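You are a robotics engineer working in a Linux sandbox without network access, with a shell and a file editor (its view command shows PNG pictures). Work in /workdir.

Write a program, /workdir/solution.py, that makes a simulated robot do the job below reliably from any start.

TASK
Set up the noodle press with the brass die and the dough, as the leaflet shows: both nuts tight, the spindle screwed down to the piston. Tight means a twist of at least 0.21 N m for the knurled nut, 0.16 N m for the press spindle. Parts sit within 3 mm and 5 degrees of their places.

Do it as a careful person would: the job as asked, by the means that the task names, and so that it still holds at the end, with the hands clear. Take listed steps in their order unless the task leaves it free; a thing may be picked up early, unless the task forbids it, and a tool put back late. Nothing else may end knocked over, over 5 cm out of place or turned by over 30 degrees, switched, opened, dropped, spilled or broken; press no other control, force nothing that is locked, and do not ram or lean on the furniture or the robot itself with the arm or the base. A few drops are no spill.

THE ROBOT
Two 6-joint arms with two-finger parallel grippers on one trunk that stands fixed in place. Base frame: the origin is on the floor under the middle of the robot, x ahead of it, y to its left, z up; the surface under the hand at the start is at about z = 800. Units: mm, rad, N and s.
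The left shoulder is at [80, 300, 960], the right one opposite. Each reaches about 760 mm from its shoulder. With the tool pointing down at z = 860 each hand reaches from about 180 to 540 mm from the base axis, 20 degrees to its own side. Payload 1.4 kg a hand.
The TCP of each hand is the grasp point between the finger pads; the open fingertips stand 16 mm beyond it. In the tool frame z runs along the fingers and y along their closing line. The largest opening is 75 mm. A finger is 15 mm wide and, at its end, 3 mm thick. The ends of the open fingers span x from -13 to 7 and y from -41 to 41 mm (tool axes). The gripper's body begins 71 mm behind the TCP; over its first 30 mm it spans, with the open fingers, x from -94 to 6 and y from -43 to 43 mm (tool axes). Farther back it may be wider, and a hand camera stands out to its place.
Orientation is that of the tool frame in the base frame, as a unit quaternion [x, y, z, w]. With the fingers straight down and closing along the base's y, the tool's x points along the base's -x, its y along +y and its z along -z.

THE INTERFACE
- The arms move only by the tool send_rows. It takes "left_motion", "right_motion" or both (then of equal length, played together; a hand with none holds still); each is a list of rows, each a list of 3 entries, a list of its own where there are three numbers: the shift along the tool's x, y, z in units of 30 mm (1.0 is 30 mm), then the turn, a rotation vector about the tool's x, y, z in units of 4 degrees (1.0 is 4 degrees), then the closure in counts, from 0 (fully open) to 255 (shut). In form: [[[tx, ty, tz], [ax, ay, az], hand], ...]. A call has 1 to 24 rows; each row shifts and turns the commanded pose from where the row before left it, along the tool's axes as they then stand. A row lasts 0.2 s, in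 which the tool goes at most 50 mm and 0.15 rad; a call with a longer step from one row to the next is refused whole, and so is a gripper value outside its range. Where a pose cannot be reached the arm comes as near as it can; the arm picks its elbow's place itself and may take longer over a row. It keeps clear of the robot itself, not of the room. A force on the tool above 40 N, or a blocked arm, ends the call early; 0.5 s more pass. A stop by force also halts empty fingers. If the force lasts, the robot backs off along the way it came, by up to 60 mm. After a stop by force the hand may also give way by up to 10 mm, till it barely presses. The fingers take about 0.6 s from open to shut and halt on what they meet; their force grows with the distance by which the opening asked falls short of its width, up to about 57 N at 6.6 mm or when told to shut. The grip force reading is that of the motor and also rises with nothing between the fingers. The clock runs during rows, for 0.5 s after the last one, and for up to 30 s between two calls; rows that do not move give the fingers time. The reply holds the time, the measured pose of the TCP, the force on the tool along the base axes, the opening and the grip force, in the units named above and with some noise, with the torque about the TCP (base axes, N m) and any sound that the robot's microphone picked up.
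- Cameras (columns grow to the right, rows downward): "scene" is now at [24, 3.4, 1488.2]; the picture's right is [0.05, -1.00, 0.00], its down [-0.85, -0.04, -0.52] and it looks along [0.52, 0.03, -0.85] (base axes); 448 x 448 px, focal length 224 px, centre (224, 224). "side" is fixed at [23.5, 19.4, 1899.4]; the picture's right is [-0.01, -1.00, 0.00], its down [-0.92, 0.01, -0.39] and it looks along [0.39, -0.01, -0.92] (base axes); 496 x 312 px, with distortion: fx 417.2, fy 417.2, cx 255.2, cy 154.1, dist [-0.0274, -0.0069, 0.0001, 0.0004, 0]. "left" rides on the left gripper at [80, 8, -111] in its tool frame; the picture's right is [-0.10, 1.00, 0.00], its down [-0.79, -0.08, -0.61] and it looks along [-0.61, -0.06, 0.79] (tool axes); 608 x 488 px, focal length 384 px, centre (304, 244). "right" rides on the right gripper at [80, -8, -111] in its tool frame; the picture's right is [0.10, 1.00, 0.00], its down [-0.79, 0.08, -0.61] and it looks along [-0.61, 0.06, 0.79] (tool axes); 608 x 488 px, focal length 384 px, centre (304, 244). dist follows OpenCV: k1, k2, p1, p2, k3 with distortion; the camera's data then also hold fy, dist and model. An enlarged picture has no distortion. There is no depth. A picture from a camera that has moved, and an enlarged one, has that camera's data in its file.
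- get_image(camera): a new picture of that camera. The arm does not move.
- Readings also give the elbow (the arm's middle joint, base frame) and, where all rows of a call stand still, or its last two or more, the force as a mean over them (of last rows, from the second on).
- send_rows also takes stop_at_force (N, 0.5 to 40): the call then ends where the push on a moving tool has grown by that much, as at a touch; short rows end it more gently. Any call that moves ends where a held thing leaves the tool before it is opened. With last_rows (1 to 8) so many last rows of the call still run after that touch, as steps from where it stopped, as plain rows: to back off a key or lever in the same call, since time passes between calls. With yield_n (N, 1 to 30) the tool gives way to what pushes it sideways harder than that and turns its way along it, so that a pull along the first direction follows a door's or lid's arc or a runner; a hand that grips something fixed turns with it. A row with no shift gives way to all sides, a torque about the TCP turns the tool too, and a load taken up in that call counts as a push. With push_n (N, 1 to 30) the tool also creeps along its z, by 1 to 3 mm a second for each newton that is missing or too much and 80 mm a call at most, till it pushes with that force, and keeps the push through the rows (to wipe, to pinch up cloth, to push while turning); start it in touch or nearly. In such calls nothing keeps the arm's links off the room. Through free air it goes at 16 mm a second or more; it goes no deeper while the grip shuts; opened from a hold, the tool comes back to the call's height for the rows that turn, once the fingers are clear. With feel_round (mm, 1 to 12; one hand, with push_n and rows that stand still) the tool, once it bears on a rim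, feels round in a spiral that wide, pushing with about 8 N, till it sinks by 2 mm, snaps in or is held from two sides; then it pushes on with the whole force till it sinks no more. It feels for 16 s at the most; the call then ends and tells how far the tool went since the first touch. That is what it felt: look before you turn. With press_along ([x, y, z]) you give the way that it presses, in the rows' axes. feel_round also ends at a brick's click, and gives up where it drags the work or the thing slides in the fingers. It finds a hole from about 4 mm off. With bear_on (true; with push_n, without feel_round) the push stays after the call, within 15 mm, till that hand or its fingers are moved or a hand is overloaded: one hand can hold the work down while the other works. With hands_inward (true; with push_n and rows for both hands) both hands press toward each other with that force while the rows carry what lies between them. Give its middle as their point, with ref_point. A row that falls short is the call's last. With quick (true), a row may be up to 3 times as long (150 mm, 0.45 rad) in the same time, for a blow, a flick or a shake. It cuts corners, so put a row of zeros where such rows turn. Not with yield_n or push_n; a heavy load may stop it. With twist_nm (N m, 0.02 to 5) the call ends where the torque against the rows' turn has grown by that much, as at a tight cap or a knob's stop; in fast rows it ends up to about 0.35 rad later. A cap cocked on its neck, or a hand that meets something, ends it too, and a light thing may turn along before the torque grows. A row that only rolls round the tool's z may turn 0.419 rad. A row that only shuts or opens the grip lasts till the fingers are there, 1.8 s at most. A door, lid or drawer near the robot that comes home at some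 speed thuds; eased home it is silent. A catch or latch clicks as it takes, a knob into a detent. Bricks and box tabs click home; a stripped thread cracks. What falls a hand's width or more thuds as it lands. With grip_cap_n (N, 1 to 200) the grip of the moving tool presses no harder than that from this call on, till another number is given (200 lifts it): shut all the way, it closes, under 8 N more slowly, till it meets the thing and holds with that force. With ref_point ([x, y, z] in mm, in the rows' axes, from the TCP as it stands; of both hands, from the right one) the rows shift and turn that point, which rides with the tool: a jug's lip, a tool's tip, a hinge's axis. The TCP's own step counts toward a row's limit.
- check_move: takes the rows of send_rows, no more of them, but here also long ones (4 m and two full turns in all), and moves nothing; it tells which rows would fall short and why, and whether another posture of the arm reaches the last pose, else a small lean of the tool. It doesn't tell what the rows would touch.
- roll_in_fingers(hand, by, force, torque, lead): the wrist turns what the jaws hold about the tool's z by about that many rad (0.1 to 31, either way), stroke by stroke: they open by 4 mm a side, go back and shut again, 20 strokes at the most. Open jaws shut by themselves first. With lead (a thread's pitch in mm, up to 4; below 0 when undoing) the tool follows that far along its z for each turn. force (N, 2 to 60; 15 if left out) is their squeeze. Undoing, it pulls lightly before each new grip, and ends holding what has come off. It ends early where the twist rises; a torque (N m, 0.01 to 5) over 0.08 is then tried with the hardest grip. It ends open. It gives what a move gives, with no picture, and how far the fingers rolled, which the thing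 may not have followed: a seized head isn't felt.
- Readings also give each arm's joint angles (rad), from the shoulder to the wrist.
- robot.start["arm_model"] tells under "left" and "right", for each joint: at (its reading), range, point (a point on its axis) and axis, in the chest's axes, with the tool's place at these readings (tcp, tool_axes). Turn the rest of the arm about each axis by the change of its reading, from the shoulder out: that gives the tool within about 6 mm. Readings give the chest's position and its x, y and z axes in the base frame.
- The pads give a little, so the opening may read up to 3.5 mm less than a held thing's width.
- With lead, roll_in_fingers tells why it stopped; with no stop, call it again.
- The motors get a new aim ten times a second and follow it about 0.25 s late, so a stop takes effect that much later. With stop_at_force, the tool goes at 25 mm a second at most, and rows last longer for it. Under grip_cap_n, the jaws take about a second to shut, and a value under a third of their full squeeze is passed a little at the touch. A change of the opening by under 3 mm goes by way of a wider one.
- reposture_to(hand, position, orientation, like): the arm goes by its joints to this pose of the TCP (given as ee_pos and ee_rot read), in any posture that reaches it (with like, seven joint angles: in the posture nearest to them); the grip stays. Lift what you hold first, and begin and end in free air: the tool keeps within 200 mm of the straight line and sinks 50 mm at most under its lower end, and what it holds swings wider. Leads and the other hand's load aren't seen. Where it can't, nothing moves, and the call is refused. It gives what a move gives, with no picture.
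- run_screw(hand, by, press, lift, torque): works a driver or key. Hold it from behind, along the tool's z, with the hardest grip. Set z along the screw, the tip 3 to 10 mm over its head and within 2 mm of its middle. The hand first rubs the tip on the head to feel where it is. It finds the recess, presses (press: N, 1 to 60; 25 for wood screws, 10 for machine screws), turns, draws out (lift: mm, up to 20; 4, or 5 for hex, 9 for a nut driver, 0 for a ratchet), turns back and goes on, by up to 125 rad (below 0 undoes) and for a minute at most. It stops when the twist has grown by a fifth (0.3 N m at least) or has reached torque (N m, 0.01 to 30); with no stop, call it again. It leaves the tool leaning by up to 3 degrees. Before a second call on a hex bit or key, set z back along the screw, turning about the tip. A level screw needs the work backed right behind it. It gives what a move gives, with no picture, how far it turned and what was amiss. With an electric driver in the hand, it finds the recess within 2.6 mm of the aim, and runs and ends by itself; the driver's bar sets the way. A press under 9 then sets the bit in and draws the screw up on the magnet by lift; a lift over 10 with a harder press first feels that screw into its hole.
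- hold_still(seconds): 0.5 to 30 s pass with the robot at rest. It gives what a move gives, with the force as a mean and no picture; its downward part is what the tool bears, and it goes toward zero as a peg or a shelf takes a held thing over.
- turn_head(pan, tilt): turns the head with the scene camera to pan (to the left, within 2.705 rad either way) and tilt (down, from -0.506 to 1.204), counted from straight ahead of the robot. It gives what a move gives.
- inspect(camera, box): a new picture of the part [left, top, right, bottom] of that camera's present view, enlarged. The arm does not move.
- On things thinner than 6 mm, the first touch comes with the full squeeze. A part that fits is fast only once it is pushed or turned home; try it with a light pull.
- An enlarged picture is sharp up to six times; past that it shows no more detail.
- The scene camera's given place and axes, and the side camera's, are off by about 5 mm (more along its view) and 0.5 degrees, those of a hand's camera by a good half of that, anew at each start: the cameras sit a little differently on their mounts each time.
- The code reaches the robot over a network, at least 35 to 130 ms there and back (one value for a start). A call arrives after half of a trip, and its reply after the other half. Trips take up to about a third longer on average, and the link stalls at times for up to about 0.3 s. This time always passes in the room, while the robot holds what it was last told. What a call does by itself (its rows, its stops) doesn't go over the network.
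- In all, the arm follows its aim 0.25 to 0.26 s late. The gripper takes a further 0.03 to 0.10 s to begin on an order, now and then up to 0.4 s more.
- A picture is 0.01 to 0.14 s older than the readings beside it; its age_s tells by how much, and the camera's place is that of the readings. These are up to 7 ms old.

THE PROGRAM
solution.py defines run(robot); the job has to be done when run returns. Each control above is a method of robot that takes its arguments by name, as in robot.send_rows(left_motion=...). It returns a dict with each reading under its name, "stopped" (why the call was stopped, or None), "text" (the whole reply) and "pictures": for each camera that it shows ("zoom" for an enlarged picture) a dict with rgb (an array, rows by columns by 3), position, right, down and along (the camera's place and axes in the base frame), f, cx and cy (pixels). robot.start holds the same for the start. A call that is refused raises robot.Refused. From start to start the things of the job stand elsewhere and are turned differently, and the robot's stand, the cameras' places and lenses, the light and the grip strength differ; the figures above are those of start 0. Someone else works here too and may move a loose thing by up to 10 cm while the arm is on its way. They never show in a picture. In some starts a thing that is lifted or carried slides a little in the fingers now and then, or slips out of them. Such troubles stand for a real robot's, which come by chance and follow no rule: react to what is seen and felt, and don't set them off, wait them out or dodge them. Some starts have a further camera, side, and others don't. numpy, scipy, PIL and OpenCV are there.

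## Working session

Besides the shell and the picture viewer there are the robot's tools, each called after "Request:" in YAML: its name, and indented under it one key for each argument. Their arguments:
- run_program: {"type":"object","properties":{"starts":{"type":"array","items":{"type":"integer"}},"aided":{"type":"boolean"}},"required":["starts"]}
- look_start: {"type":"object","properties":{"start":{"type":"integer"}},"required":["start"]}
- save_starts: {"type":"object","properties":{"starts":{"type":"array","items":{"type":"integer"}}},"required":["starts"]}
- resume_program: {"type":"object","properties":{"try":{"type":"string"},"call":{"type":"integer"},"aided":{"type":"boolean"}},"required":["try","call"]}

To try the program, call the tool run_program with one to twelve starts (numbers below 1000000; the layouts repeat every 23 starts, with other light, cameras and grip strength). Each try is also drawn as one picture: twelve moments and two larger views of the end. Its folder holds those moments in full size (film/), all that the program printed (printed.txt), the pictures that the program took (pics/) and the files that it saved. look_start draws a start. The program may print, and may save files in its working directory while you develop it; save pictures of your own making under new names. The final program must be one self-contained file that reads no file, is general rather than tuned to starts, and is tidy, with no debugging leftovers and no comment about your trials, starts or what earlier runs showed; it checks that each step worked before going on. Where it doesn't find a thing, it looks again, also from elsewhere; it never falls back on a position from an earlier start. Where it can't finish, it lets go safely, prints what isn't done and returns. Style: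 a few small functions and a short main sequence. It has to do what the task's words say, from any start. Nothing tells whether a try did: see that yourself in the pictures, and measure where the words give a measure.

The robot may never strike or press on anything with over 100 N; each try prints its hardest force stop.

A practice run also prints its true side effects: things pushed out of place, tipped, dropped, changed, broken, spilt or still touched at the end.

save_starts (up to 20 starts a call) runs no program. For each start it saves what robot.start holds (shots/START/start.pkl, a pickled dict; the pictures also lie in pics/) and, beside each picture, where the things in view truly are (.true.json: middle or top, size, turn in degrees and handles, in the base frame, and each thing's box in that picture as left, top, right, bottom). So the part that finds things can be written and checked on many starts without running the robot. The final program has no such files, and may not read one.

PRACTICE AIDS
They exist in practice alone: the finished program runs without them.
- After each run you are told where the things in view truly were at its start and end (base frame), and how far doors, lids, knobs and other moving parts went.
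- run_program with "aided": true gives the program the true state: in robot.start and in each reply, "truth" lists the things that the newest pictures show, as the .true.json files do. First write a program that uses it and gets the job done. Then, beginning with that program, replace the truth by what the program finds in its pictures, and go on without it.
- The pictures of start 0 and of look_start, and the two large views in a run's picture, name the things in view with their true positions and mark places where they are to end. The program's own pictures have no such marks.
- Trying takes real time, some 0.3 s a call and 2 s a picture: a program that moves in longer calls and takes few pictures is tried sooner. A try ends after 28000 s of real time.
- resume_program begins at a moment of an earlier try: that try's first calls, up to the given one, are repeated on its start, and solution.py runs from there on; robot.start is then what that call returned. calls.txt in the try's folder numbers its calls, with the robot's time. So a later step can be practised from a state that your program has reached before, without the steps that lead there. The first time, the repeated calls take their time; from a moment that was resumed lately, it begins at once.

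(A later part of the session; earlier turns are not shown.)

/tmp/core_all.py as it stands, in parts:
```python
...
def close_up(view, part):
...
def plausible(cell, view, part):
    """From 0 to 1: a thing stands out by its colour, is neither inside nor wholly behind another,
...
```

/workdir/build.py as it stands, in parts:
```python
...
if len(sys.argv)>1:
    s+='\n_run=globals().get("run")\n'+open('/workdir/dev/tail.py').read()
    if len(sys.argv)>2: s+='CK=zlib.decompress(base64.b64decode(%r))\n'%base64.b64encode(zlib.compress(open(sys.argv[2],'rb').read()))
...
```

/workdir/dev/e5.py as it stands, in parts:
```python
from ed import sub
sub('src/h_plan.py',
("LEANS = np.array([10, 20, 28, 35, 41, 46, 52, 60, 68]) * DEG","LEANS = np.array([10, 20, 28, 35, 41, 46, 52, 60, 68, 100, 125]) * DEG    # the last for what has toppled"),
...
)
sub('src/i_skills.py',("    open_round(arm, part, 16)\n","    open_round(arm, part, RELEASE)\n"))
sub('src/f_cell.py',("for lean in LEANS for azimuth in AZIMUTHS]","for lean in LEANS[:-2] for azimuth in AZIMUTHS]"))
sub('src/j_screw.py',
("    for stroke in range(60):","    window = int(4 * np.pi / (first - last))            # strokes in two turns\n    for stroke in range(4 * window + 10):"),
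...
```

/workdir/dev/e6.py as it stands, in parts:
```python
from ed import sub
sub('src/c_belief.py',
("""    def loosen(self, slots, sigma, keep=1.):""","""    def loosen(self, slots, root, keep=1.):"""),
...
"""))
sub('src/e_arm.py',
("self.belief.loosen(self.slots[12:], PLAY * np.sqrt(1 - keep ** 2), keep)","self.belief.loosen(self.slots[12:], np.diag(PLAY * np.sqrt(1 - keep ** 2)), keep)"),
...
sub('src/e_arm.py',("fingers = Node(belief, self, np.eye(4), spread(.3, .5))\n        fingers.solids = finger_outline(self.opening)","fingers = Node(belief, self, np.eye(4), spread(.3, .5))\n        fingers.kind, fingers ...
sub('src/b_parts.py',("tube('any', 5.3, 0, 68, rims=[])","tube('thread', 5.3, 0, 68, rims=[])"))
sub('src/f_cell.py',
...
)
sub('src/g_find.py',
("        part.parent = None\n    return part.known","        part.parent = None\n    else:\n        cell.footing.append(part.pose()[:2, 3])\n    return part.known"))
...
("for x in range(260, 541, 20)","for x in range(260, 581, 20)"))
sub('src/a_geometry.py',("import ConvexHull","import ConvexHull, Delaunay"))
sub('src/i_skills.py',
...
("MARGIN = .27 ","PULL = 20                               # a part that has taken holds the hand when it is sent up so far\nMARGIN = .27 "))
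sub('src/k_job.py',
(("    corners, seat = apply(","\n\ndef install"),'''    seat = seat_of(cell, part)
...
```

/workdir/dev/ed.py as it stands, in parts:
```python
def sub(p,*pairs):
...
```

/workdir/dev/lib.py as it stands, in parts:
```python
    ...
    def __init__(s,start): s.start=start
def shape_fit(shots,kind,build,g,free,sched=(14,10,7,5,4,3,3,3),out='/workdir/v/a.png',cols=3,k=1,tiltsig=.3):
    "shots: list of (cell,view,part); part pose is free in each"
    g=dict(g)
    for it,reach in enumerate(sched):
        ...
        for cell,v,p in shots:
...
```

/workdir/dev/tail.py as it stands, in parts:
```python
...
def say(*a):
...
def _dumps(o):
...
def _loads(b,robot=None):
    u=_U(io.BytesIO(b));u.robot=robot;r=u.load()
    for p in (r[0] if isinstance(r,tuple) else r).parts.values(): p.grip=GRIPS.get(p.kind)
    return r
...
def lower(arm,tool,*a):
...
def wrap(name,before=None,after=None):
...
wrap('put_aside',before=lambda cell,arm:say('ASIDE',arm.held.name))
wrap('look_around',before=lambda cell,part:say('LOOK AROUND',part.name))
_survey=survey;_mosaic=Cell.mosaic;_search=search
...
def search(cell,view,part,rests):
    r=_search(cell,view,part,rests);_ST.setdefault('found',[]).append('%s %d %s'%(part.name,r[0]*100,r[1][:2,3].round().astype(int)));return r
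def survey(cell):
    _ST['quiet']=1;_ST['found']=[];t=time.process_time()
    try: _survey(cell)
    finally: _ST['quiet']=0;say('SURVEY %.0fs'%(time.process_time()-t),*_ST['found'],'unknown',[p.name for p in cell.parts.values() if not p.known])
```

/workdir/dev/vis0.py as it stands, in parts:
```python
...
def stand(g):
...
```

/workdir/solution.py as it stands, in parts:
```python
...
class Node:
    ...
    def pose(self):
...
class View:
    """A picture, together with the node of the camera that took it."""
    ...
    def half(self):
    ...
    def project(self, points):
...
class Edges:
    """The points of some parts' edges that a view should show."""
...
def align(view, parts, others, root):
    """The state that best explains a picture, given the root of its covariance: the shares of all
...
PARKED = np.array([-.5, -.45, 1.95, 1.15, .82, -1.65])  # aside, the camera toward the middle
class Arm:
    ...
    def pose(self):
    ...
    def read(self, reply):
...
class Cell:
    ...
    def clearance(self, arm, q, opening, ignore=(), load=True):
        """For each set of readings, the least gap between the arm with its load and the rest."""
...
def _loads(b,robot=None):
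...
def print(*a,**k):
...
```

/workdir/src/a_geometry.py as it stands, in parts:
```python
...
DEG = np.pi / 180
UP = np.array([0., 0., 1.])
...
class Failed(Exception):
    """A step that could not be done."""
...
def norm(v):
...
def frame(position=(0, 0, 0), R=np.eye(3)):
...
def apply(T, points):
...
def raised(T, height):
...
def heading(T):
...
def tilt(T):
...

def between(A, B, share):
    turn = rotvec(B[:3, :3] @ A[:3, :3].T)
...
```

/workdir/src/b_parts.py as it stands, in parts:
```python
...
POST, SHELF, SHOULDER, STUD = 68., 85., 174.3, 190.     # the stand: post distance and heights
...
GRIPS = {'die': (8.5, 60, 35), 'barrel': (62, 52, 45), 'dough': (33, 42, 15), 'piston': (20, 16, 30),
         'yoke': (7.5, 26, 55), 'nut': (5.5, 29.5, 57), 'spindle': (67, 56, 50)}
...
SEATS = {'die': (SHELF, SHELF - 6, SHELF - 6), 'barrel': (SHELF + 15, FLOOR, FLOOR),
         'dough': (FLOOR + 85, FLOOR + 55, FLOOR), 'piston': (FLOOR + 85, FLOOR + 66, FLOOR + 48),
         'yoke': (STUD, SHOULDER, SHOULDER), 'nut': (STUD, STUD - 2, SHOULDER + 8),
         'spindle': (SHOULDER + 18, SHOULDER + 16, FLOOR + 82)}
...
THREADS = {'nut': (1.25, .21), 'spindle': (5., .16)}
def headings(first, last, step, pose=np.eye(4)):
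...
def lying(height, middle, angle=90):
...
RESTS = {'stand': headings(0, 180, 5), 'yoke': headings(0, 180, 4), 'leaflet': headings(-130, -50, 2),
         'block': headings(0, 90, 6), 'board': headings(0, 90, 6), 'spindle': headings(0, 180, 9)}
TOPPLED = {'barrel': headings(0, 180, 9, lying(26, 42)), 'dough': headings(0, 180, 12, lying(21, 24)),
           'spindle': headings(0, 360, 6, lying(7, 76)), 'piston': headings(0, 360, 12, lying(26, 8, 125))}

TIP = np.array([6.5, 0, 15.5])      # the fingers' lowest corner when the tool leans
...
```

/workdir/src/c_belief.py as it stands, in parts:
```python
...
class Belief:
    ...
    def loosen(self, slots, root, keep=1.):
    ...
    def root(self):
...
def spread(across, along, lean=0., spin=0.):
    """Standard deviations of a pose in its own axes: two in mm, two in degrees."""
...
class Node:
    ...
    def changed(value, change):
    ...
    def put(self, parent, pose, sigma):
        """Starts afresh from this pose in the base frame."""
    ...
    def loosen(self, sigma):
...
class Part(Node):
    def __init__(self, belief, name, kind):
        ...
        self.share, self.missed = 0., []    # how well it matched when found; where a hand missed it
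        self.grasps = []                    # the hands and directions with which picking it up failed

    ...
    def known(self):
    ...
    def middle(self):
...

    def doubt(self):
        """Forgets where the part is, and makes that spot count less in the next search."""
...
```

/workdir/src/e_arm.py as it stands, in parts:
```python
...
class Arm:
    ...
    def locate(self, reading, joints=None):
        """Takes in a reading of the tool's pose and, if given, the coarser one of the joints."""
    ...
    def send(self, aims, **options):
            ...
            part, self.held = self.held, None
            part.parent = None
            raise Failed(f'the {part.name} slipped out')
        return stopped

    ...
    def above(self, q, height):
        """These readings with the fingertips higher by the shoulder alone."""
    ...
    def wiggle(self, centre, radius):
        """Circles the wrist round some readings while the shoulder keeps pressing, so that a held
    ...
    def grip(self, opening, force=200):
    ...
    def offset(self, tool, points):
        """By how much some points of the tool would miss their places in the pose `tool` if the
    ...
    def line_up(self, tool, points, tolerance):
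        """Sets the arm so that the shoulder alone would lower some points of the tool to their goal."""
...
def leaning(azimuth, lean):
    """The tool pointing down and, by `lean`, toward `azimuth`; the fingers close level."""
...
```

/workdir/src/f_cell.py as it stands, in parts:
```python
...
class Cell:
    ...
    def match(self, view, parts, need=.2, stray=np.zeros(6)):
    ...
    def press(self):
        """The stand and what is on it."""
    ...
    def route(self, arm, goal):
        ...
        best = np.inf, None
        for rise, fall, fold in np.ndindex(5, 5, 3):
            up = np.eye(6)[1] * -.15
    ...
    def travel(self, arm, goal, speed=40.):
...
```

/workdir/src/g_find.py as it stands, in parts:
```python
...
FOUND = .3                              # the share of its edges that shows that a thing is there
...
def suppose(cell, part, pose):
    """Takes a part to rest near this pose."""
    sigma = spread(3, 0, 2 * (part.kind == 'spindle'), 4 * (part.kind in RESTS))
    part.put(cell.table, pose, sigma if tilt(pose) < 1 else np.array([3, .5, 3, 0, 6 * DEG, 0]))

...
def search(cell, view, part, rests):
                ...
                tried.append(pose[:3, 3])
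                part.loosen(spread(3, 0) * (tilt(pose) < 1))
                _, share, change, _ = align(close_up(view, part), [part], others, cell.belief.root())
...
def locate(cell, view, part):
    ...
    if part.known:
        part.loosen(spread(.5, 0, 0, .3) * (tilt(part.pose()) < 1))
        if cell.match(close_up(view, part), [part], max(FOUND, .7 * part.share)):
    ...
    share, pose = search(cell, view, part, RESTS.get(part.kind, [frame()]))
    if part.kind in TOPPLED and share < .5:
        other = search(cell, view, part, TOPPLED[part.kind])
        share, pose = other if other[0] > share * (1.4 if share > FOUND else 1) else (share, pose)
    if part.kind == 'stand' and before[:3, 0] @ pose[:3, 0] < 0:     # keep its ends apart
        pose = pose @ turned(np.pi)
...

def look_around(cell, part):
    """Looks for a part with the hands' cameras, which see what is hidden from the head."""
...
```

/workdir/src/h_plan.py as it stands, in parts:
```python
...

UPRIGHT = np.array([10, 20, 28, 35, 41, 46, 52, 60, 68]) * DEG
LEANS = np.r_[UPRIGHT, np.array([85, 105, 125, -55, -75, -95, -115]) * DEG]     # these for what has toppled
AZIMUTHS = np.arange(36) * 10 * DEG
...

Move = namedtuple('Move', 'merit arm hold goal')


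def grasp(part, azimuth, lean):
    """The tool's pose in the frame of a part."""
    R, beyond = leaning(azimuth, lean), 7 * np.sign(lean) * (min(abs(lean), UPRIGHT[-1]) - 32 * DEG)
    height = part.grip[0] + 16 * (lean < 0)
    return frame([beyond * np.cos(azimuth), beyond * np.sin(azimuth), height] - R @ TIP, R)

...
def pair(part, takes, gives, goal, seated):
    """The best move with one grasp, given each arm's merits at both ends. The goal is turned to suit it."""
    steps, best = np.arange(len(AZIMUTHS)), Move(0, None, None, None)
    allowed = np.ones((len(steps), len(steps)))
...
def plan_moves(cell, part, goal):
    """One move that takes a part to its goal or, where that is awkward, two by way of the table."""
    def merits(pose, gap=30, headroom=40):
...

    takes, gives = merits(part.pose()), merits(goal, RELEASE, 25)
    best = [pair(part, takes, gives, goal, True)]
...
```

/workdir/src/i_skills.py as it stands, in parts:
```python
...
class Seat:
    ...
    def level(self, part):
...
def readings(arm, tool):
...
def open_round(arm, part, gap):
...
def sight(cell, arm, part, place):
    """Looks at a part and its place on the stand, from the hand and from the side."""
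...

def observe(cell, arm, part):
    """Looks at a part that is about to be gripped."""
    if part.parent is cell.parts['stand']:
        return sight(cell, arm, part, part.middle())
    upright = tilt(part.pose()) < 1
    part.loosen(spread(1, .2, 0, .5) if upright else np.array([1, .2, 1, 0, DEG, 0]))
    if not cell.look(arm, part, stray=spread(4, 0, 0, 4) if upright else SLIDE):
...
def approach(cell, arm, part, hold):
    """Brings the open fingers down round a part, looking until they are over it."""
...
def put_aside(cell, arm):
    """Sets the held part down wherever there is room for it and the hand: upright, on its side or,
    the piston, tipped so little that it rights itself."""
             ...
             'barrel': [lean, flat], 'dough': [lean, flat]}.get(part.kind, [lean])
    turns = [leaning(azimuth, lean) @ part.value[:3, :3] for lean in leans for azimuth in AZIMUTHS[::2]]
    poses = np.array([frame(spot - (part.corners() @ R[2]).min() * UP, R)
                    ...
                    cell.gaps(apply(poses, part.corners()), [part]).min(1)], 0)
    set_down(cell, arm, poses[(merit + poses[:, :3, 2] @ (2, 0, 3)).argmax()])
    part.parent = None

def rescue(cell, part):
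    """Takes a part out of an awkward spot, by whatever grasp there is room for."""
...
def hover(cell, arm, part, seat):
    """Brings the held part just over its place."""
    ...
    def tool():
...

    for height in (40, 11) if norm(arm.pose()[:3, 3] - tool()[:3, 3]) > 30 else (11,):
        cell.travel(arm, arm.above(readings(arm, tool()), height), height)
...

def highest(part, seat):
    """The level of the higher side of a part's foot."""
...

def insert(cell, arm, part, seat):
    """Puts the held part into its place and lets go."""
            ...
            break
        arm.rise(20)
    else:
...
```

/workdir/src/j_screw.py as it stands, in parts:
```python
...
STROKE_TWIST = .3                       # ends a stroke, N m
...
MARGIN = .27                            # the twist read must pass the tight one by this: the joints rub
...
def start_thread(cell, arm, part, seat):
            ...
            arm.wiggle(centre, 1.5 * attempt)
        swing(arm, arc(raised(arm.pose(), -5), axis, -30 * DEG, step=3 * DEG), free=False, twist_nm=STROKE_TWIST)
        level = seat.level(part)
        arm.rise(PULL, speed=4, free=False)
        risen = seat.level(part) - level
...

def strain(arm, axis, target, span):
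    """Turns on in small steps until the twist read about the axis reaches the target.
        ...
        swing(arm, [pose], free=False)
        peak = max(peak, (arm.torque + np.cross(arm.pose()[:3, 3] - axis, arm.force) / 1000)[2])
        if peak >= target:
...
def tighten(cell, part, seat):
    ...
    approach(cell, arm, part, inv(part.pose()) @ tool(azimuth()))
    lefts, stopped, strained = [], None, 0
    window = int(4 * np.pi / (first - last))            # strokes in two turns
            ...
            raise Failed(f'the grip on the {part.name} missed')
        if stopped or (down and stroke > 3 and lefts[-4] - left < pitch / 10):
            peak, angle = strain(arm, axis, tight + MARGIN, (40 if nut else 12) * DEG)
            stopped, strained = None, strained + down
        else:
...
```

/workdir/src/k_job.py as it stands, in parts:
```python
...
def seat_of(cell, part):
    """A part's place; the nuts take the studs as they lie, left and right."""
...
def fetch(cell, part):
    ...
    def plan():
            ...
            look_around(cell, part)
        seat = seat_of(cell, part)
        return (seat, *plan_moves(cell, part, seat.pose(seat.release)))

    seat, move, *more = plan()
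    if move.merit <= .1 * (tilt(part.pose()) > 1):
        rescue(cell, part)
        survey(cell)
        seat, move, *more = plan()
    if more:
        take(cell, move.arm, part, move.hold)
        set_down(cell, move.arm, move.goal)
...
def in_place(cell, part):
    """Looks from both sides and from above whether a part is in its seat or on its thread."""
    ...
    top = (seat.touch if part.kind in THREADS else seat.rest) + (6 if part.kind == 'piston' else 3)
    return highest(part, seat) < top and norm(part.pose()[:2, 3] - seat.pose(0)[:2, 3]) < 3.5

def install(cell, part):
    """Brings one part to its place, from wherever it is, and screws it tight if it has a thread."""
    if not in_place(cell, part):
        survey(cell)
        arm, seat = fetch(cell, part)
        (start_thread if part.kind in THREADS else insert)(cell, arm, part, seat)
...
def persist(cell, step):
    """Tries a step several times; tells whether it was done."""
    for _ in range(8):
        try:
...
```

```bash
cd /workdir; cat > dev/q5.py <<'EOF'
import sys,os,glob,json,numpy as np
os.makedirs('/tmp/q',exist_ok=True);os.chdir('/tmp/q')
G={'__name__':'solution'};exec(compile(open('/workdir/solution.py').read(),'/workdir/solution.py','exec'),G);globals().update({k:v for k,v in G.items() if not k.startswith('__')})
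for ck in (43,45,47):
    cell=_loads(open(f'/workdir/runs/032_start93/ck_die_{ck}.pkl','rb').read())[0];arm=cell.arms[0]
    print(ck,arm.q,arm.pose()[:3,3],arm.range.T,cell.clearance(arm,np.array([arm.q,PARKED]),arm.opening))
    for rise,fall,fold in ((0,0,0),(1,1,0),(2,0,0),(4,2,0)):
        up = np.eye(6)[1] * -.15;goal=PARKED
        stations = np.array([arm.q, arm.q + rise * up, goal + fall * up, goal]);stations[1:3, 1:3] += fold * np.array([-.2, .2])
        path = np.vstack([np.linspace(a, b, n, endpoint=False) for a, b, n in zip(stations, stations[1:], (5, 16, 5))] + [goal])
        print(cell.clearance(arm,path,arm.opening).round(),cell.clearance(arm,path,arm.opening,[cell.parts['trunk']]).min())
EOF
python3 dev/q5.py; grep -c "no free way" runs/03*/log.txt runs/02[4-9]*/log.txt | grep -v ":0"; grep -B6 "no free way" runs/032_start104/log.txt | cut -c1-150 | head -20; grep -A3 -E "^(40|41|42|43) " runs/032_start93/joints.txt | head -6
```

```text
43 [-0.28 -0.31  2.41  0.64  1.63  0.23] [283.29 364.43 899.61] [[-2.58 -1.54  0.03 -1.54  0.03 -2.06]
 [ 3.02  2.06  3.05  1.54  3.11  2.06]] [13.49 40.  ]
[13. 13. 13. 13. 13. 13.  9.  6.  5.  6. 13. 24. 37. 40. 40. 40. 40. 40. 40. 40. 40. 40. 40. 40. 40. 40. 40.] 40.0
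[13. 13. 12. 12. 11. 10.  5.  1. -1.  0.  9. 22. 35. 40. 40. 40. 40. 40. 40. 40. 40. 40. 40. 40. 40. 40. 40.] 40.0
[13. 12. 11.  9.  7.  5. -1. -4. -4. -0.  9. 22. 35. 40. 40. 40. 40. 40. 40. 40. 40. 40. 40. 40. 40. 40. 40.] 40.0
[13. 11.  7.  2. -3. -4. -4.  0.  7. 14. 22. 33. 40. 40. 40. 40. 40. 40. 40. 40. 40. 40. 40. 40. 40. 40. 40.] 40.0
45 [-0.28 -0.49  2.41  0.64  1.63  0.23] [290.81 366.55 940.71] [[-2.58 -1.54  0.03 -1.54  0.03 -2.06]
 [ 3.02  2.06  3.05  1.54  3.11  2.06]] [ 9.43 40.  ]
[ 9.  9.  9.  9.  9.  9.  4.  1. -1.  1. 10. 22. 36. 40. 40. 40. 40. 40. 40. 40. 40. 40. 40. 40. 40. 40. 40.] 40.0
[ 9.  8.  7.  6.  5.  4. -2. -5. -3.  1. 11. 23. 37. 40. 40. 40. 40. 40. 40. 40. 40. 40. 40. 40. 40. 40. 40.] 40.0
[ 9.  7.  5.  2. -0. -2. -5. -4. -1.  4. 13. 24. 37. 40. 40. 40. 40. 40. 40. 40. 40. 40. 40. 40. 40. 40. 40.] 40.0
[ 9.  5. -0. -4. -3.  2.  5. 10. 16. 23. 30. 40. 40. 40. 40. 40. 40. 40. 40. 40. 40. 40. 40. 40. 40. 40. 40.] 40.0
47 [-0.28 -0.67  2.41  0.64  1.63  0.23] [291.18 366.83 981.43] [[-2.58 -1.54  0.03 -1.54  0.03 -2.06]
 [ 3.02  2.06  3.05  1.54  3.11  2.06]] [ 2.69 40.  ]
[ 3.  3.  3.  3.  3.  3. -2. -4. -3.  2. 11. 23. 36. 40. 40. 40. 40. 40. 40. 40. 40. 40. 40. 40. 40. 40. 40.] 40.0
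[ 3.  1.  0. -1. -2. -2. -4. -2.  2.  8. 17. 28. 40. 40. 40. 40. 40. 40. 40. 40. 40. 40. 40. 40. 40. 40. 40.] 40.0
[ 3.  0. -2. -3. -3. -2. -1.  3.  8. 13. 20. 30. 40. 40. 40. 40. 40. 40. 40. 40. 40. 40. 40. 40. 40. 40. 40.] 40.0
[ 3. -2. -3.  0.  6. 11. 14. 18. 24. 30. 37. 40. 40. 40. 40. 40. 40. 40. 40. 40. 40. 40. 40. 40. 40. 40. 40.] 40.0
runs/032_start104/log.txt:2
runs/032_start93/log.txt:6
runs/024_start88/log.txt:1
  962 #522 CHECKPOINT second_nut_522
  966 #533 SURVEY 2s unknown []
  966 #533 PLAN second nut 0.56 left 41 
  966 #534   fit 149 r f383 stand+ q 0.33 own 0.35 z 1.4 [-1.  -1.4 -1.4] [-0.9 -1.3 -1.3]
  973 #535   grip 59.5 -> 59.0 0.1 F [-0.4 -0.1 -0.1]
  978 #538   fit 150 l f383 second nut q 0.49 own 0.49 z 2.2 [0.2 3.8 2.1]
  978 #538 PRINT trouble: the left hand finds no free way
--
  990 #542 CHECKPOINT second_nut_542
  990 #551 SURVEY 2s unknown []
  990 #551 PLAN second nut 0.53 left 46 
  990 #552   fit 151 r f383 stand+ q 0.35 own 0.39 z 0.5 [ 0. -0. -0.] [ 0.1 -0.   0. ]
  998 #553   grip 59.5 -> 58.9 0.0 F [ 0.5 -0.7 -0.9]
 1004 #556   fit 152 l f383 second nut q 0.41 own 0.41 z 2.1 [-0.4  3.4  2.1]
 1004 #556 PRINT trouble: the left hand finds no free way
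42 1 -0.2813 -0.0959 2.4143 0.6368 1.634 0.2251 -0.2803 -0.0955 2.4172 0.6364 1.6347 0.225 -1.2 0.3 -0.7 -0.01 -0.01 -0.03
43 1 -0.2803 -0.3194 2.4141 0.6366 1.6345 0.2251 -0.2784 -0.3078 2.4132 0.6391 1.6341 0.2253 1.2 1.0 0.3 -0.01 0.01 0.02
44 1 -0.2803 -0.3194 2.4141 0.6366 1.6345 0.2251 -0.2809 -0.3076 2.4134 0.6391 1.6338 0.225 0.1 0.5 -0.9 0.03 -0.01 0.02
45 1 -0.2809 -0.5085 2.4103 0.6392 1.6336 0.2251 -0.2779 -0.4934 2.4094 0.6416 1.634 0.225 1.3 -0.3 -0.2 0.01 -0.04 -0.03
46 1 -0.2809 -0.5085 2.4103 0.6392 1.6336 0.2251 -0.2815 -0.4937 2.4098 0.6413 1.6324 0.2252 0.9 0.4 0.5 -0.01 0.0 -0.01
```

```bash
cd /workdir; cat > /tmp/e2.py <<'EOF'
import sys; sys.path.insert(0,'/workdir/dev')
from ed import sub
sub('src/a_geometry.py',
("""def between(A, B, share):""","""def on_side(T):
    return abs(T[2, 2]) < .8


def between(A, B, share):"""))
sub('src/b_parts.py',
("""'piston': headings(0, 360, 12, lying(26, 8, 125))}
""","""'piston': headings(0, 360, 12, lying(26, 8, 125)),
           'nut': headings(0, 360, 15, lying(14.6, 10)), 'die': headings(0, 360, 10, lying(29.75, 13))}
FLIPS = {'nut': lying(16.8, 0, 180), 'die': lying(21, 0, 180)}      # these may also land upside down
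"""))
sub('src/c_belief.py',
("""        self.grasps = []  ""","""        self.dropped = False
        self.grasps = []  """),
("""    def doubt(self):""","""    def lose(self):
        self.parent, self.dropped = None, True

    def doubt(self):"""))
sub('src/e_arm.py',("""            part.parent = None
            raise Failed(f'the {part.name} slipped out')""","""            part.lose()
            raise Failed(f'the {part.name} slipped out')"""))
sub('src/f_cell.py',
("""np.ndindex(5, 5, 3):""","""np.ndindex(5, 5, 4):"""),
("""fold * np.array([-.2, .2])""","""[(0, 0), (-.2, .2), (-.4, .4), (0, -.25)][fold]"""))
sub('src/g_find.py',
("sigma if tilt(pose) < 1 else np.array([3, .5, 3, 0, 6 * DEG, 0]))","np.array([3, .5, 3, 0, 6 * DEG, 0]) if on_side(pose) else sigma)"),
("spread(3, 0) * (tilt(pose) < 1)","spread(3, 0) * (not on_side(pose))"),
("spread(.5, 0, 0, .3) * (tilt(part.pose()) < 1)","spread(.5, 0, 0, .3) * (not on_side(part.pose()))"),
("""    if part.kind in TOPPLED and share < .5:
        other = search(cell, view, part, TOPPLED[part.kind])
        share, pose = other if other[0] > share * (1.4 if share > FOUND else 1) else (share, pose)
""","""    if part.kind in TOPPLED and (part.dropped or (share < .5 and part.kind not in FLIPS)):
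        other = search(cell, view, part, TOPPLED[part.kind])
        if other[0] > share * (1 if part.dropped or share < FOUND else 1.4):
            share, pose = other
"""),
("""def look_around(cell, part):""","""def search_press(cell, part):
    \"\"\"Looks whether a dropped part shows better in or on its seat than anywhere on the table.\"\"\"
    stand, (touch, _, rest) = cell.parts['stand'], SEATS[part.kind]
    steps = range(-24, 25, 4) if part.kind == 'yoke' else [0]
    spots = apply(stand.pose(), [(x, y, z) for x in ((-POST, POST) if part.kind == 'nut' else steps) for y in steps
                                 for z in np.arange(rest, (touch if part.kind in THREADS else rest) + 1, 3)])
    view = cell.view(None, np.r_[spots + 70, spots - 70])
    cell.match(view, [other for other in cell.press() if other is not part])
    best, others = (part.share if part.known else FOUND, part.parent, part.pose()), cell.known(but=[part])
    guesses = []
    for turn in RESTS.get(part.kind, [frame()]):
        suppose(cell, part, frame(spots[-1]) @ turn)
        edges = Edges(view, [part], most=100)
        support = view.half.support(edges, view.half.project(edges.point + (spots - spots[-1])[:, None]), 1.8)
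        guesses += [(support[k], frame(spots[k]) @ turn) for k in np.argsort(-support)[:6]]
    for _, pose in sorted(guesses, key=lambda item: -item[0])[:6]:
        part.put(stand, pose, spread(2, 1.5, 2, 3))
        if all(norm(part.middle() - other.middle()) > 15 for other in others if other.kind == part.kind):
            _, share, change, _ = align(view, [part], others, cell.belief.root())
            if share > best[0]:
                best = share, stand, part.changed(pose, change[part.slots])
    if best[1] is stand:
        part.put(stand, best[2], spread(2, 1.5, 2, 2))
    else:
        suppose(cell, part, best[2])
        part.parent = best[1]


def which_way_up(cell, view, part):
    \"\"\"Tries a dropped nut or die both ways round in a near view, since they look alike from afar.
    Tells whether it lies as was thought.\"\"\"
    poses, shares = [part.pose(), part.pose() @ FLIPS[part.kind]], []
    for pose in poses:
        suppose(cell, part, pose)
        shares.append(align(view, [part], cell.known(but=[part]) + cell.arms, cell.belief.root())[1])
    suppose(cell, part, poses[np.argmax(shares)])
    view.result = shares
    return shares[0] >= shares[1]


def look_around(cell, part):"""))
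sub('src/h_plan.py',
("np.array([85, 105, 125, -55, -75, -95, -115]) * DEG]     # these for what has toppled","np.array([85, 105, 125, 145, -55, -75, -95, -115, -140]) * DEG]"),
("UPRIGHT = np.array([10, 20, 28, 35, 41, 46, 52, 60, 68]) * DEG","# How far the tool may lean against the axis of a part that is upright, and of any part.\nUPRIGHT = np.array([10, 20, 28, 35, 41, 46, 52, 60, 68]) * DEG"),
(("    R, beyond = leaning(azimuth, lean), 7","    return frame([beyond"),
"""    R, beyond, height = leaning(azimuth, lean), 7 * (min(lean, UPRIGHT[-1]) - 32 * DEG), part.grip[0]
    if lean < 0:
        beyond, height = -4.4 - 6 * max(np.cos(lean), 0), height + (16 if part.kind == 'piston' else 11)
    if part.kind in FLIPS and np.cos(lean) < -.7:
        beyond, height = -4 * np.sign(lean), 13
"""))
sub('src/i_skills.py',
("    upright = tilt(part.pose()) < 1\n","    upright = not on_side(part.pose())\n"),
("""    observe(cell, arm, part)
    approach(cell, arm, part, hold)
""","""    if part.dropped and part.kind in FLIPS and part.parent is cell.table:
        if not which_way_up(cell, cell.view(arm, np.r_[[part.middle() + 45], [part.middle() - 45]]), part):
            raise Failed(f'the {part.name} lies the other way round')
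    observe(cell, arm, part)
    approach(cell, arm, part, hold)
"""),
(("""    \"\"\"Sets the held part down wherever""","    turns = [leaning(azimuth, lean) @ part.value"),
"""    \"\"\"Sets the held part down wherever there is room for it and the hand: upright, on its side, or
    so near to one of these that it settles that way.\"\"\"
    part = arm.held
    lean = np.arctan2(-part.value[0, 2], -part.value[2, 2])
    flat = lean - np.copysign(np.pi / 2, lean)
    near = np.clip(lean if abs(lean) < 132 * DEG else flat, -35 * DEG, 45 * DEG)
    leans = {'spindle': [flat, max(flat, -40 * DEG)], 'yoke': [lean],
             'barrel': [lean, flat], 'dough': [lean, flat]}.get(part.kind, [near])
"""),
("""poses[:, :3, 2] @ (2, 0, 3)).argmax()])
    part.parent = None""","""poses[:, :3, 2] @ (2, 0, 3)).argmax()])
    part.lose()"""),
(("    for height in (40, 11) if norm","def highest"),
"""    low = 16 if part.kind == 'yoke' else 11
    for height in (40, low) if norm(arm.pose()[:3, 3] - tool()[:3, 3]) > 30 else (low,):
        cell.travel(arm, arm.above(readings(arm, tool()), height), height)
        lower(arm, raised(tool(), height), 5)
        part.loosen(spread(1, 1, 1.5, 1))
        sight(cell, arm, part, seat.pose(seat.touch)[:3, 3])
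    for attempt in range(4):
        if arm.offset(tool(), apply(part.value, holes))[0] < .8 + .15 * attempt:
            break
        if seat.level(part) < seat.touch + low / 2:
            lower(arm, raised(tool(), low), 4)
        arm.line_up(tool(), apply(part.value, holes), .6)
        sight(cell, arm, part, seat.pose(seat.touch)[:3, 3])


"""),
(("def insert(cell, arm, part, seat):","        arm.rise(20)"),
"""def enter(cell, arm, part, seat):
    \"\"\"Lowers the held part and works it into its place. Tells whether it is seen to have gone in.\"\"\"
    centre, depth = arm.q, min(seat.touch - seat.release, 6)
    for goal in (seat.touch - depth, max(seat.touch - 2 * depth, seat.release)):
        arm.rise(goal - 3 - seat.level(part), speed=4, free=False)
        for radius in (2, 5, 8):
            if seat.level(part) > goal + .4 * depth:
                arm.wiggle(centre, radius)
        part.loosen(spread(.7, .7, 1.5, .5))
        sight(cell, arm, part, seat.pose(seat.touch)[:3, 3])
        if not seat.level(part) < seat.touch - depth / 3 < highest(part, seat):
            break
    return highest(part, seat) < seat.touch - depth / 3


def insert(cell, arm, part, seat):
    \"\"\"Puts the held part into its place and lets go.\"\"\"
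    for _ in range(3):
        hover(cell, arm, part, seat)
        if enter(cell, arm, part, seat):
            break
"""))
sub('src/j_screw.py',
("""def strain(arm, axis, target, span):""","""def twist(arm, axis):
    \"\"\"The torque read about an upright axis, N m.\"\"\"
    return (arm.torque + np.cross(arm.pose()[:3, 3] - axis, arm.force) / 1000)[2]


def strain(arm, axis, target, span):"""),
("max(peak, (arm.torque + np.cross(arm.pose()[:3, 3] - axis, arm.force) / 1000)[2])","max(peak, twist(arm, axis))"),
("lefts, stopped, strained = [], None, 0","lefts, stopped, firm = [], None, 0"),
("if stopped or (down and stroke > 3","if stopped or firm or (down and stroke > 3"),
("stopped, strained = None, strained + down","stopped, firm = None, (firm + 1) * (down and peak > tight + .6 * MARGIN)"),
("""free=False, twist_nm=STROKE_TWIST)
        open_round(arm, part, 19)
        if peak >= tight + MARGIN * (1 if strained < 3 else .6):""","""free=False, twist_nm=STROKE_TWIST - .05 * (down and not nut))
            stopped = stopped or twist(arm, axis) > tight + .6 * MARGIN
        open_round(arm, part, 19)
        if peak >= tight + MARGIN or firm == 2:         # the stand may give way before the full margin"""))
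sub('src/k_job.py',
("""        seat = seat_of(cell, part)
        return (seat, *plan_moves(cell, part, seat.pose(seat.release)))

    seat, move, *more = plan()
    if move.merit <= .1 * (tilt(part.pose()) > 1):
        rescue(cell, part)
        survey(cell)
        seat, move, *more = plan()
""","""        seat = seat_of(cell, part)
        return (seat, *plan_moves(cell, part, seat.pose(seat.release)))

    seat, move, *more = plan()
    for _ in range(2):
        if move.merit <= .1 * (tilt(part.pose()) > 1):
            rescue(cell, part)
            survey(cell)
            seat, move, *more = plan()
"""),
("""        part.parent = None
        return False
    top""","""        part.lose()
        raise Failed(f'the {part.name} is not on the press')
    top"""),
("""    return highest(part, seat) < top and norm(part.pose()[:2, 3] - seat.pose(0)[:2, 3]) < 3.5""",
"""    askew = part.kind == 'yoke' and abs(part.value[1, 0]) > .05
    return highest(part, seat) < top and norm(part.pose()[:2, 3] - seat.pose(0)[:2, 3]) < 3.5 and not askew"""),
("""    if not in_place(cell, part):
        survey(cell)
        arm, seat""","""    survey(cell)
    if part.dropped and part.parent is not cell.parts['stand']:
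        search_press(cell, part)
    if not in_place(cell, part):
        arm, seat"""),
("for _ in range(8):","for _ in range(10):"))
sub('src/h_plan.py',
("""    takes, gives = merits(part.pose())""","""    if part.kind in FLIPS and tilt(part.pose()) > 1:        # it has to be stood up first
        return [NO_MOVE]
    takes, gives = merits(part.pose())"""),
("Move(0, None, None, None)","NO_MOVE"),
("Move = namedtuple('Move', 'merit arm hold goal')\n","Move = namedtuple('Move', 'merit arm hold goal')\nNO_MOVE = Move(0, None, None, None)\n"))
sub('dev/tail.py',("p.grip=GRIPS.get(p.kind)","p.grip=GRIPS.get(p.kind);p.__dict__.setdefault('dropped',False)"),
("wrap('look_around'","wrap('which_way_up',after=lambda r,cell,view,part:(say('WAY UP',r,np.round(view.result,2),part.pose()[:3,2:].T.round(1).ravel()),cv2.imwrite('w%d.jpg'%_N[0],view.rgb[::-1,::-1,::-1]),pickle.dump(dict(state=_dumps(cell),cam=view.camera.parent.name,part=part.name,pic=dict(rgb=view.rgb,f=view.f,cx=view.centre[0]+.5,cy=view.centre[1]+.5)),open('w%d.pkl'%_N[0],'wb'))))\nwrap('search_press',after=lambda r,cell,part:say('ON PRESS',part.parent is cell.parts['stand'],part.value[:3,3].round()))\nwrap('look_around'"))
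EOF
python3 /tmp/e2.py; python3 build.py dev/m8.py
cat > dev/q6.py <<'EOF'
import sys,os,glob,time,numpy as np
os.makedirs('/tmp/q',exist_ok=True);os.chdir('/tmp/q')
G={'__name__':'solution'};exec(compile(open('/workdir/solution.py').read(),'/workdir/solution.py','exec'),G);globals().update({k:v for k,v in G.items() if not k.startswith('__')})
def load(run,ck,mo):
    R=f'/workdir/runs/{run}/';d=pickle.load(open(R+'mosaic.pkl','rb'));cell=_loads(open(R+f'ck_{ck}.pkl','rb').read())[0]
    return cell,View(dict(d['pic'],rgb=cv2.imread(R+f'mosaic{mo}.jpg')[...,::-1]),cell.head)
if sys.argv[1]=='nut':
    cell,view=load('032_start93','nut_399',8);p=cell.parts['nut'];p.lose();t=time.time()
    print(locate(cell,view,p),p.share,p.pose().round(2),time.time()-t,_ST['found'])
else:
    al=G['align']
    def a2(*a): r=al(*a);print('   ',round(r[1],2),end='');return r
    G['align']=a2
    for run,ck,mo,name in (('032_start94','yoke_282',6,'yoke'),('032_start104','spindle_1017',9,'spindle'),('032_start94','yoke_213',4,'yoke'),('032_start93','nut_399',8,'nut'),('032_start94','die_6',0,'die'),('032_start94','barrel_68',1,'die'),('032_start94','barrel_68',1,'barrel'),('032_start94','dough_124',2,'barrel'),('032_start94','dough_124',2,'dough'),('032_start94','piston_164',3,'dough'),('032_start94','piston_164',3,'piston'),('032_start94','yoke_213',4,'piston'),('032_start104','spindle_769',7,'spindle'),('032_start104','spindle_769',7,'second nut')):
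        cell,view=load(run,'barrel_68' if ck=='die_6' else ck,mo);p=cell.parts[name];p.lose();cell.view=lambda *a:view;t=time.time()
        search_press(cell,p);print('\n',run,ck,name,p.known,p.value[:3,3].round(1),round(heading(p.value)/DEG),round(time.time()-t))
EOF
(python3 dev/q6.py nut > /tmp/o1 2>&1 &) ; python3 dev/q6.py press; cat /tmp/o1; grep -c SURVEY runs/032_start104/log.txt; grep -n "SURVEY\|CHECKPOINT" runs/032_start104/log.txt | cut -c1-60
```

```text
    0.21    0.2    0.47    0.76    0.75    0.75    0.76    0.75    0.76
 032_start94 yoke_282 yoke True [-16.   14.6 172.9] -54 7
    0.04    0.04    0.05    0.11    0.15    0.14    0.14    0.12    0.13
 032_start104 spindle_1017 spindle False [ 637.5   43.3 -793. ] -176 8
    0.2    0.2    0.59    0.12    0.12    0.11    0.12    0.11    0.1
 032_start94 yoke_213 yoke False [ 266.2  -16.9 -800.9] 95 4
    0.07    0.07    0.57    0.16    0.16    0.16    0.06    0.05    0.05
 032_start93 nut_399 nut False [   8.3    0.  -780.3] 90 5
    0.73    0.02
 032_start94 die_6 die False [  -0.1    0.2 -722.2] -170 1
    0.2    0.2    0.55    0.71
 032_start94 barrel_68 die True [ 0.3  0.7 79.1] -70 2
    0.21    0.22    0.65    0.25
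 032_start94 barrel_68 barrel False [ 299.1  127.1 -800.4] 0 2
    0.2    0.2    0.6    0.78
 032_start94 dough_124 barrel True [ 0.7  1.1 88.1] -70 2
    0.2    0.2    0.61    0.32
 032_start94 dough_124 dough True [ 6.2  9.3 85.8] -70 3
    0.2    0.2    0.62    0.6
 032_start94 piston_164 dough True [ 6.6 -0.6 89.3] -70 3
    0.2    0.2    0.62    0.05
 032_start94 piston_164 piston False [ 508.6  198.6 -801. ] 0 3
    0.2    0.2    0.59    0.44
 032_start94 yoke_213 piston True [  1.9   0.4 136.2] -70 3
    0.13    0.14    0.61    0.05    0.06    0.07    0.09    0.06    0.1
 032_start104 spindle_769 spindle False [ 603.  -199.5 -788.1] 99 5
    0.13    0.14    0.61    0.12    0.12    0.11
 032_start104 spindle_769 second nut False [  68.4   -0.3 -618.2] -79 4
True 0.47891237067179254 [[  0.    -0.     1.   174.09]
 [  1.    -0.    -0.   197.13]
 [  0.     1.     0.   815.72]
 [  0.     0.     0.     1.  ]] 11.862105131149292 ['nut 41 [463 495]', 'nut 47 [174 198]']
18
1:    9 #6 CHECKPOINT die_6
2:   18 #20 SURVEY 62s stand 70 [514  51] leaflet 63 [753 15
33:  144 #68 CHECKPOINT barrel_68
34:  144 #77 SURVEY 4s unknown []
73:  251 #135 CHECKPOINT dough_135
74:  251 #144 SURVEY 3s unknown []
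81:  277 #153 CHECKPOINT dough_153
82:  277 #162 SURVEY 6s dough 72 [320  44] unknown []
112:  332 #195 CHECKPOINT piston_195
113:  337 #206 SURVEY 2s unknown []
144:  395 #243 CHECKPOINT yoke_243
145:  395 #252 SURVEY 3s unknown []
185:  564 #340 CHECKPOINT nut_340
186:  564 #349 SURVEY 3s unknown []
355:  962 #522 CHECKPOINT second_nut_522
356:  966 #533 SURVEY 2s unknown []
363:  990 #542 CHECKPOINT second_nut_542
364:  990 #551 SURVEY 2s unknown []
371: 1015 #560 CHECKPOINT second_nut_560
372: 1015 #569 SURVEY 2s unknown []
558: 1448 #769 CHECKPOINT spindle_769
559: 1454 #780 SURVEY 2s unknown []
768: 1914 #992 CHECKPOINT spindle_992
772: 1914 #1004 SURVEY 50s stand 43 [485  84] spindle 7 [565
779: 2032 #1017 CHECKPOINT spindle_1017
780: 2032 #1026 SURVEY 28s spindle 5 [341  43] spindle 16 [5
787: 2129 #1037 CHECKPOINT spindle_1037
788: 2129 #1046 SURVEY 32s spindle 7 [563  61] spindle 17 [5
796: 2284 #1066 CHECKPOINT spindle_1066
797: 2284 #1075 SURVEY 30s spindle 7 [563  61] spindle 27 [6
803: 2413 #1095 CHECKPOINT spindle_1095
804: 2413 #1104 SURVEY 29s spindle 7 [336  42] spindle 27 [6
810: 2543 #1124 CHECKPOINT spindle_1124
811: 2543 #1133 SURVEY 26s spindle 7 [335  42] spindle 13 [6
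818: 2609 #1141 CHECKPOINT spindle_1141
819: 2609 #1150 SURVEY 25s spindle 4 [340  43] spindle 13 [4
```

```bash
cd /workdir; cat > dev/q7.py <<'EOF'
exec(open('/workdir/dev/q6.py').read().split("if sys.argv")[0])
cell,view=load('032_start93','nut_399',8);p=cell.parts['nut'];p.lose()
im=np.ascontiguousarray(view.rgb[...,::-1])
al=G['align']
def a2(*a):
    r=al(*a);w=plausible(cell,view,p);print(p.middle().round(),round(r[1],2),round(w,2),np.round(view.tries[-1],2))
    if r[1]*w>.25: u=view.project(p.middle()).astype(int);cv2.circle(im,tuple(u),40,(0,0,255),1);cv2.putText(im,'%d'%(100*r[1]*w),tuple(u+(30,-30+60*on_side(p.pose()))),0,.8,(0,0,255),2)
    return r
G['align']=a2
search(cell,view,p,[frame()]);print();search(cell,view,p,TOPPLED['nut']);print()
for T in TOPPLED['nut'][::2]:
    suppose(cell,p,frame((436,-240,800))@T);a2(close_up(view,p),[p],cell.known(but=[p])+cell.arms,cell.belief.root())
cv2.imwrite('/workdir/v/a.png',cv2.resize(im,None,fx=.85,fy=.85,interpolation=cv2.INTER_AREA))
EOF
python3 dev/q7.py | paste - - - | cut -c1-150
```

```text
[ 188. -240.  810.] 0.31 0.92 0.33	[ 425. -246.  810.] 0.27 1.0 0.79	[188. 198. 810.] 0.45 0.96 0.39
[ 194. -204.  810.] 0.3 0.97 0.34	[545.  57. 810.] 0.26 1.0 0.53	[ 410. -111.  810.] 0.15 1.0 0.38
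[551.  72. 810.] 0.29 1.0 0.42	[ 410. -240.  810.] 0.21 1.0 0.5	[ 182. -276.  810.] 0.32 0.43 0.17
[290.  78. 810.] 0.24 1.0 0.7	[ 182. -174.  810.] 0.31 0.48 0.22	[ 383. -522.  810.] 0.0 0.82 0.27
[500. 429. 810.] 0.12 0.38 0.07	[ 308. -198.  810.] 0.68 1.0 0.68	[458. 492. 810.] 0.42 1.0 0.59
[ 509. -411.  810.] 0.17 1.0 0.73	[533. 270. 810.] 0.29 1.0 0.51	[ 752. -357.  810.] 0.28 0.72 0.22
[ 677. -333.  810.] 0.21 1.0 0.5	[ 461. -468.  810.] 0.19 0.87 0.29	[560.  57. 810.] 0.14 0.97 0.34
[479. 474. 810.] 0.28 1.0 0.53	[ 512. -423.  810.] 0.0 1.0 0.72	[ 752. -372.  810.] 0.3 1.0 0.41
[521. 183. 810.] 0.3 1.0 0.41	[551. 300. 810.] 0.14 0.46 0.11	[ 413. -129.  810.] 0.16 1.0 0.47
[320.  84. 810.] 0.21 1.0 0.41	[539. 180. 810.] 0.21 1.0 0.5	[185. 213. 810.] 0.35 0.71 0.28
	[ 420. -242.  816.] 0.25 1.0 0.97	[ 702. -365.  816.] 0.34 0.32 0.05
[ 600. -539.  816.] 0.0 0.5 0.12	[ 190. -243.  816.] 0.46 1.0 0.36	[ 751. -391.  816.] 0.21 0.36 0.06
[ 413. -239.  816.] 0.27 1.0 0.8	[296.  83. 816.] 0.25 1.0 0.86	[ 595. -541.  816.] 0.0 0.41 0.08
[190. 193. 816.] 0.3 1.0 0.49	[ 183. -240.  816.] 0.52 0.9 0.3	[262. 223. 816.] 0.27 1.0 0.58
[ 520. -424.  816.] 0.0 1.0 0.59	[293.  76. 816.] 0.33 1.0 0.86	[190. 201. 816.] 0.41 1.0 0.45
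[ 767. -391.  816.] 0.27 1.0 0.37	[ 406. -111.  816.] 0.22 0.79 0.26	[ 567. -500.  816.] 0.0 0.46 0.11
[568. 418. 816.] 0.2 0.79 0.44	[ 675. -329.  816.] 0.21 1.0 0.54	[ 766. -529.  816.] 0.28 0.92 0.31
[ 206. -179.  816.] 0.33 1.0 0.55	[264. 218. 816.] 0.28 1.0 0.5	[ 194. -166.  816.] 0.35 0.69 0.21
[275. 173. 816.] 0.31 1.0 0.71	[ 510. -411.  816.] 0.0 1.0 0.63	[459. 489. 816.] 0.33 1.0 0.73
[ 184. -174.  816.] 0.34 0.36 0.25	[526. 538. 816.] 0.0 1.0 0.65	[183. 207. 816.] 0.48 1.0 0.39
[550.  54. 816.] 0.23 1.0 0.55		[ 436. -238.  815.] 0.32 1.0 0.39
[ 435. -239.  815.] 0.21 1.0 0.42	[ 435. -239.  815.] 0.2 1.0 0.41	[ 434. -240.  815.] 0.26 1.0 0.35
[ 435. -241.  815.] 0.23 0.77 0.25	[ 435. -241.  815.] 0.24 0.94 0.32	[ 436. -242.  815.] 0.17 0.9 0.3
[ 437. -241.  815.] 0.2 1.0 0.4	[ 437. -241.  815.] 0.23 1.0 0.42	[ 438. -240.  815.] 0.24 1.0 0.4
[ 437. -239.  815.] 0.41 0.94 0.32	[ 437. -239.  815.] 0.43 1.0 0.39	
```

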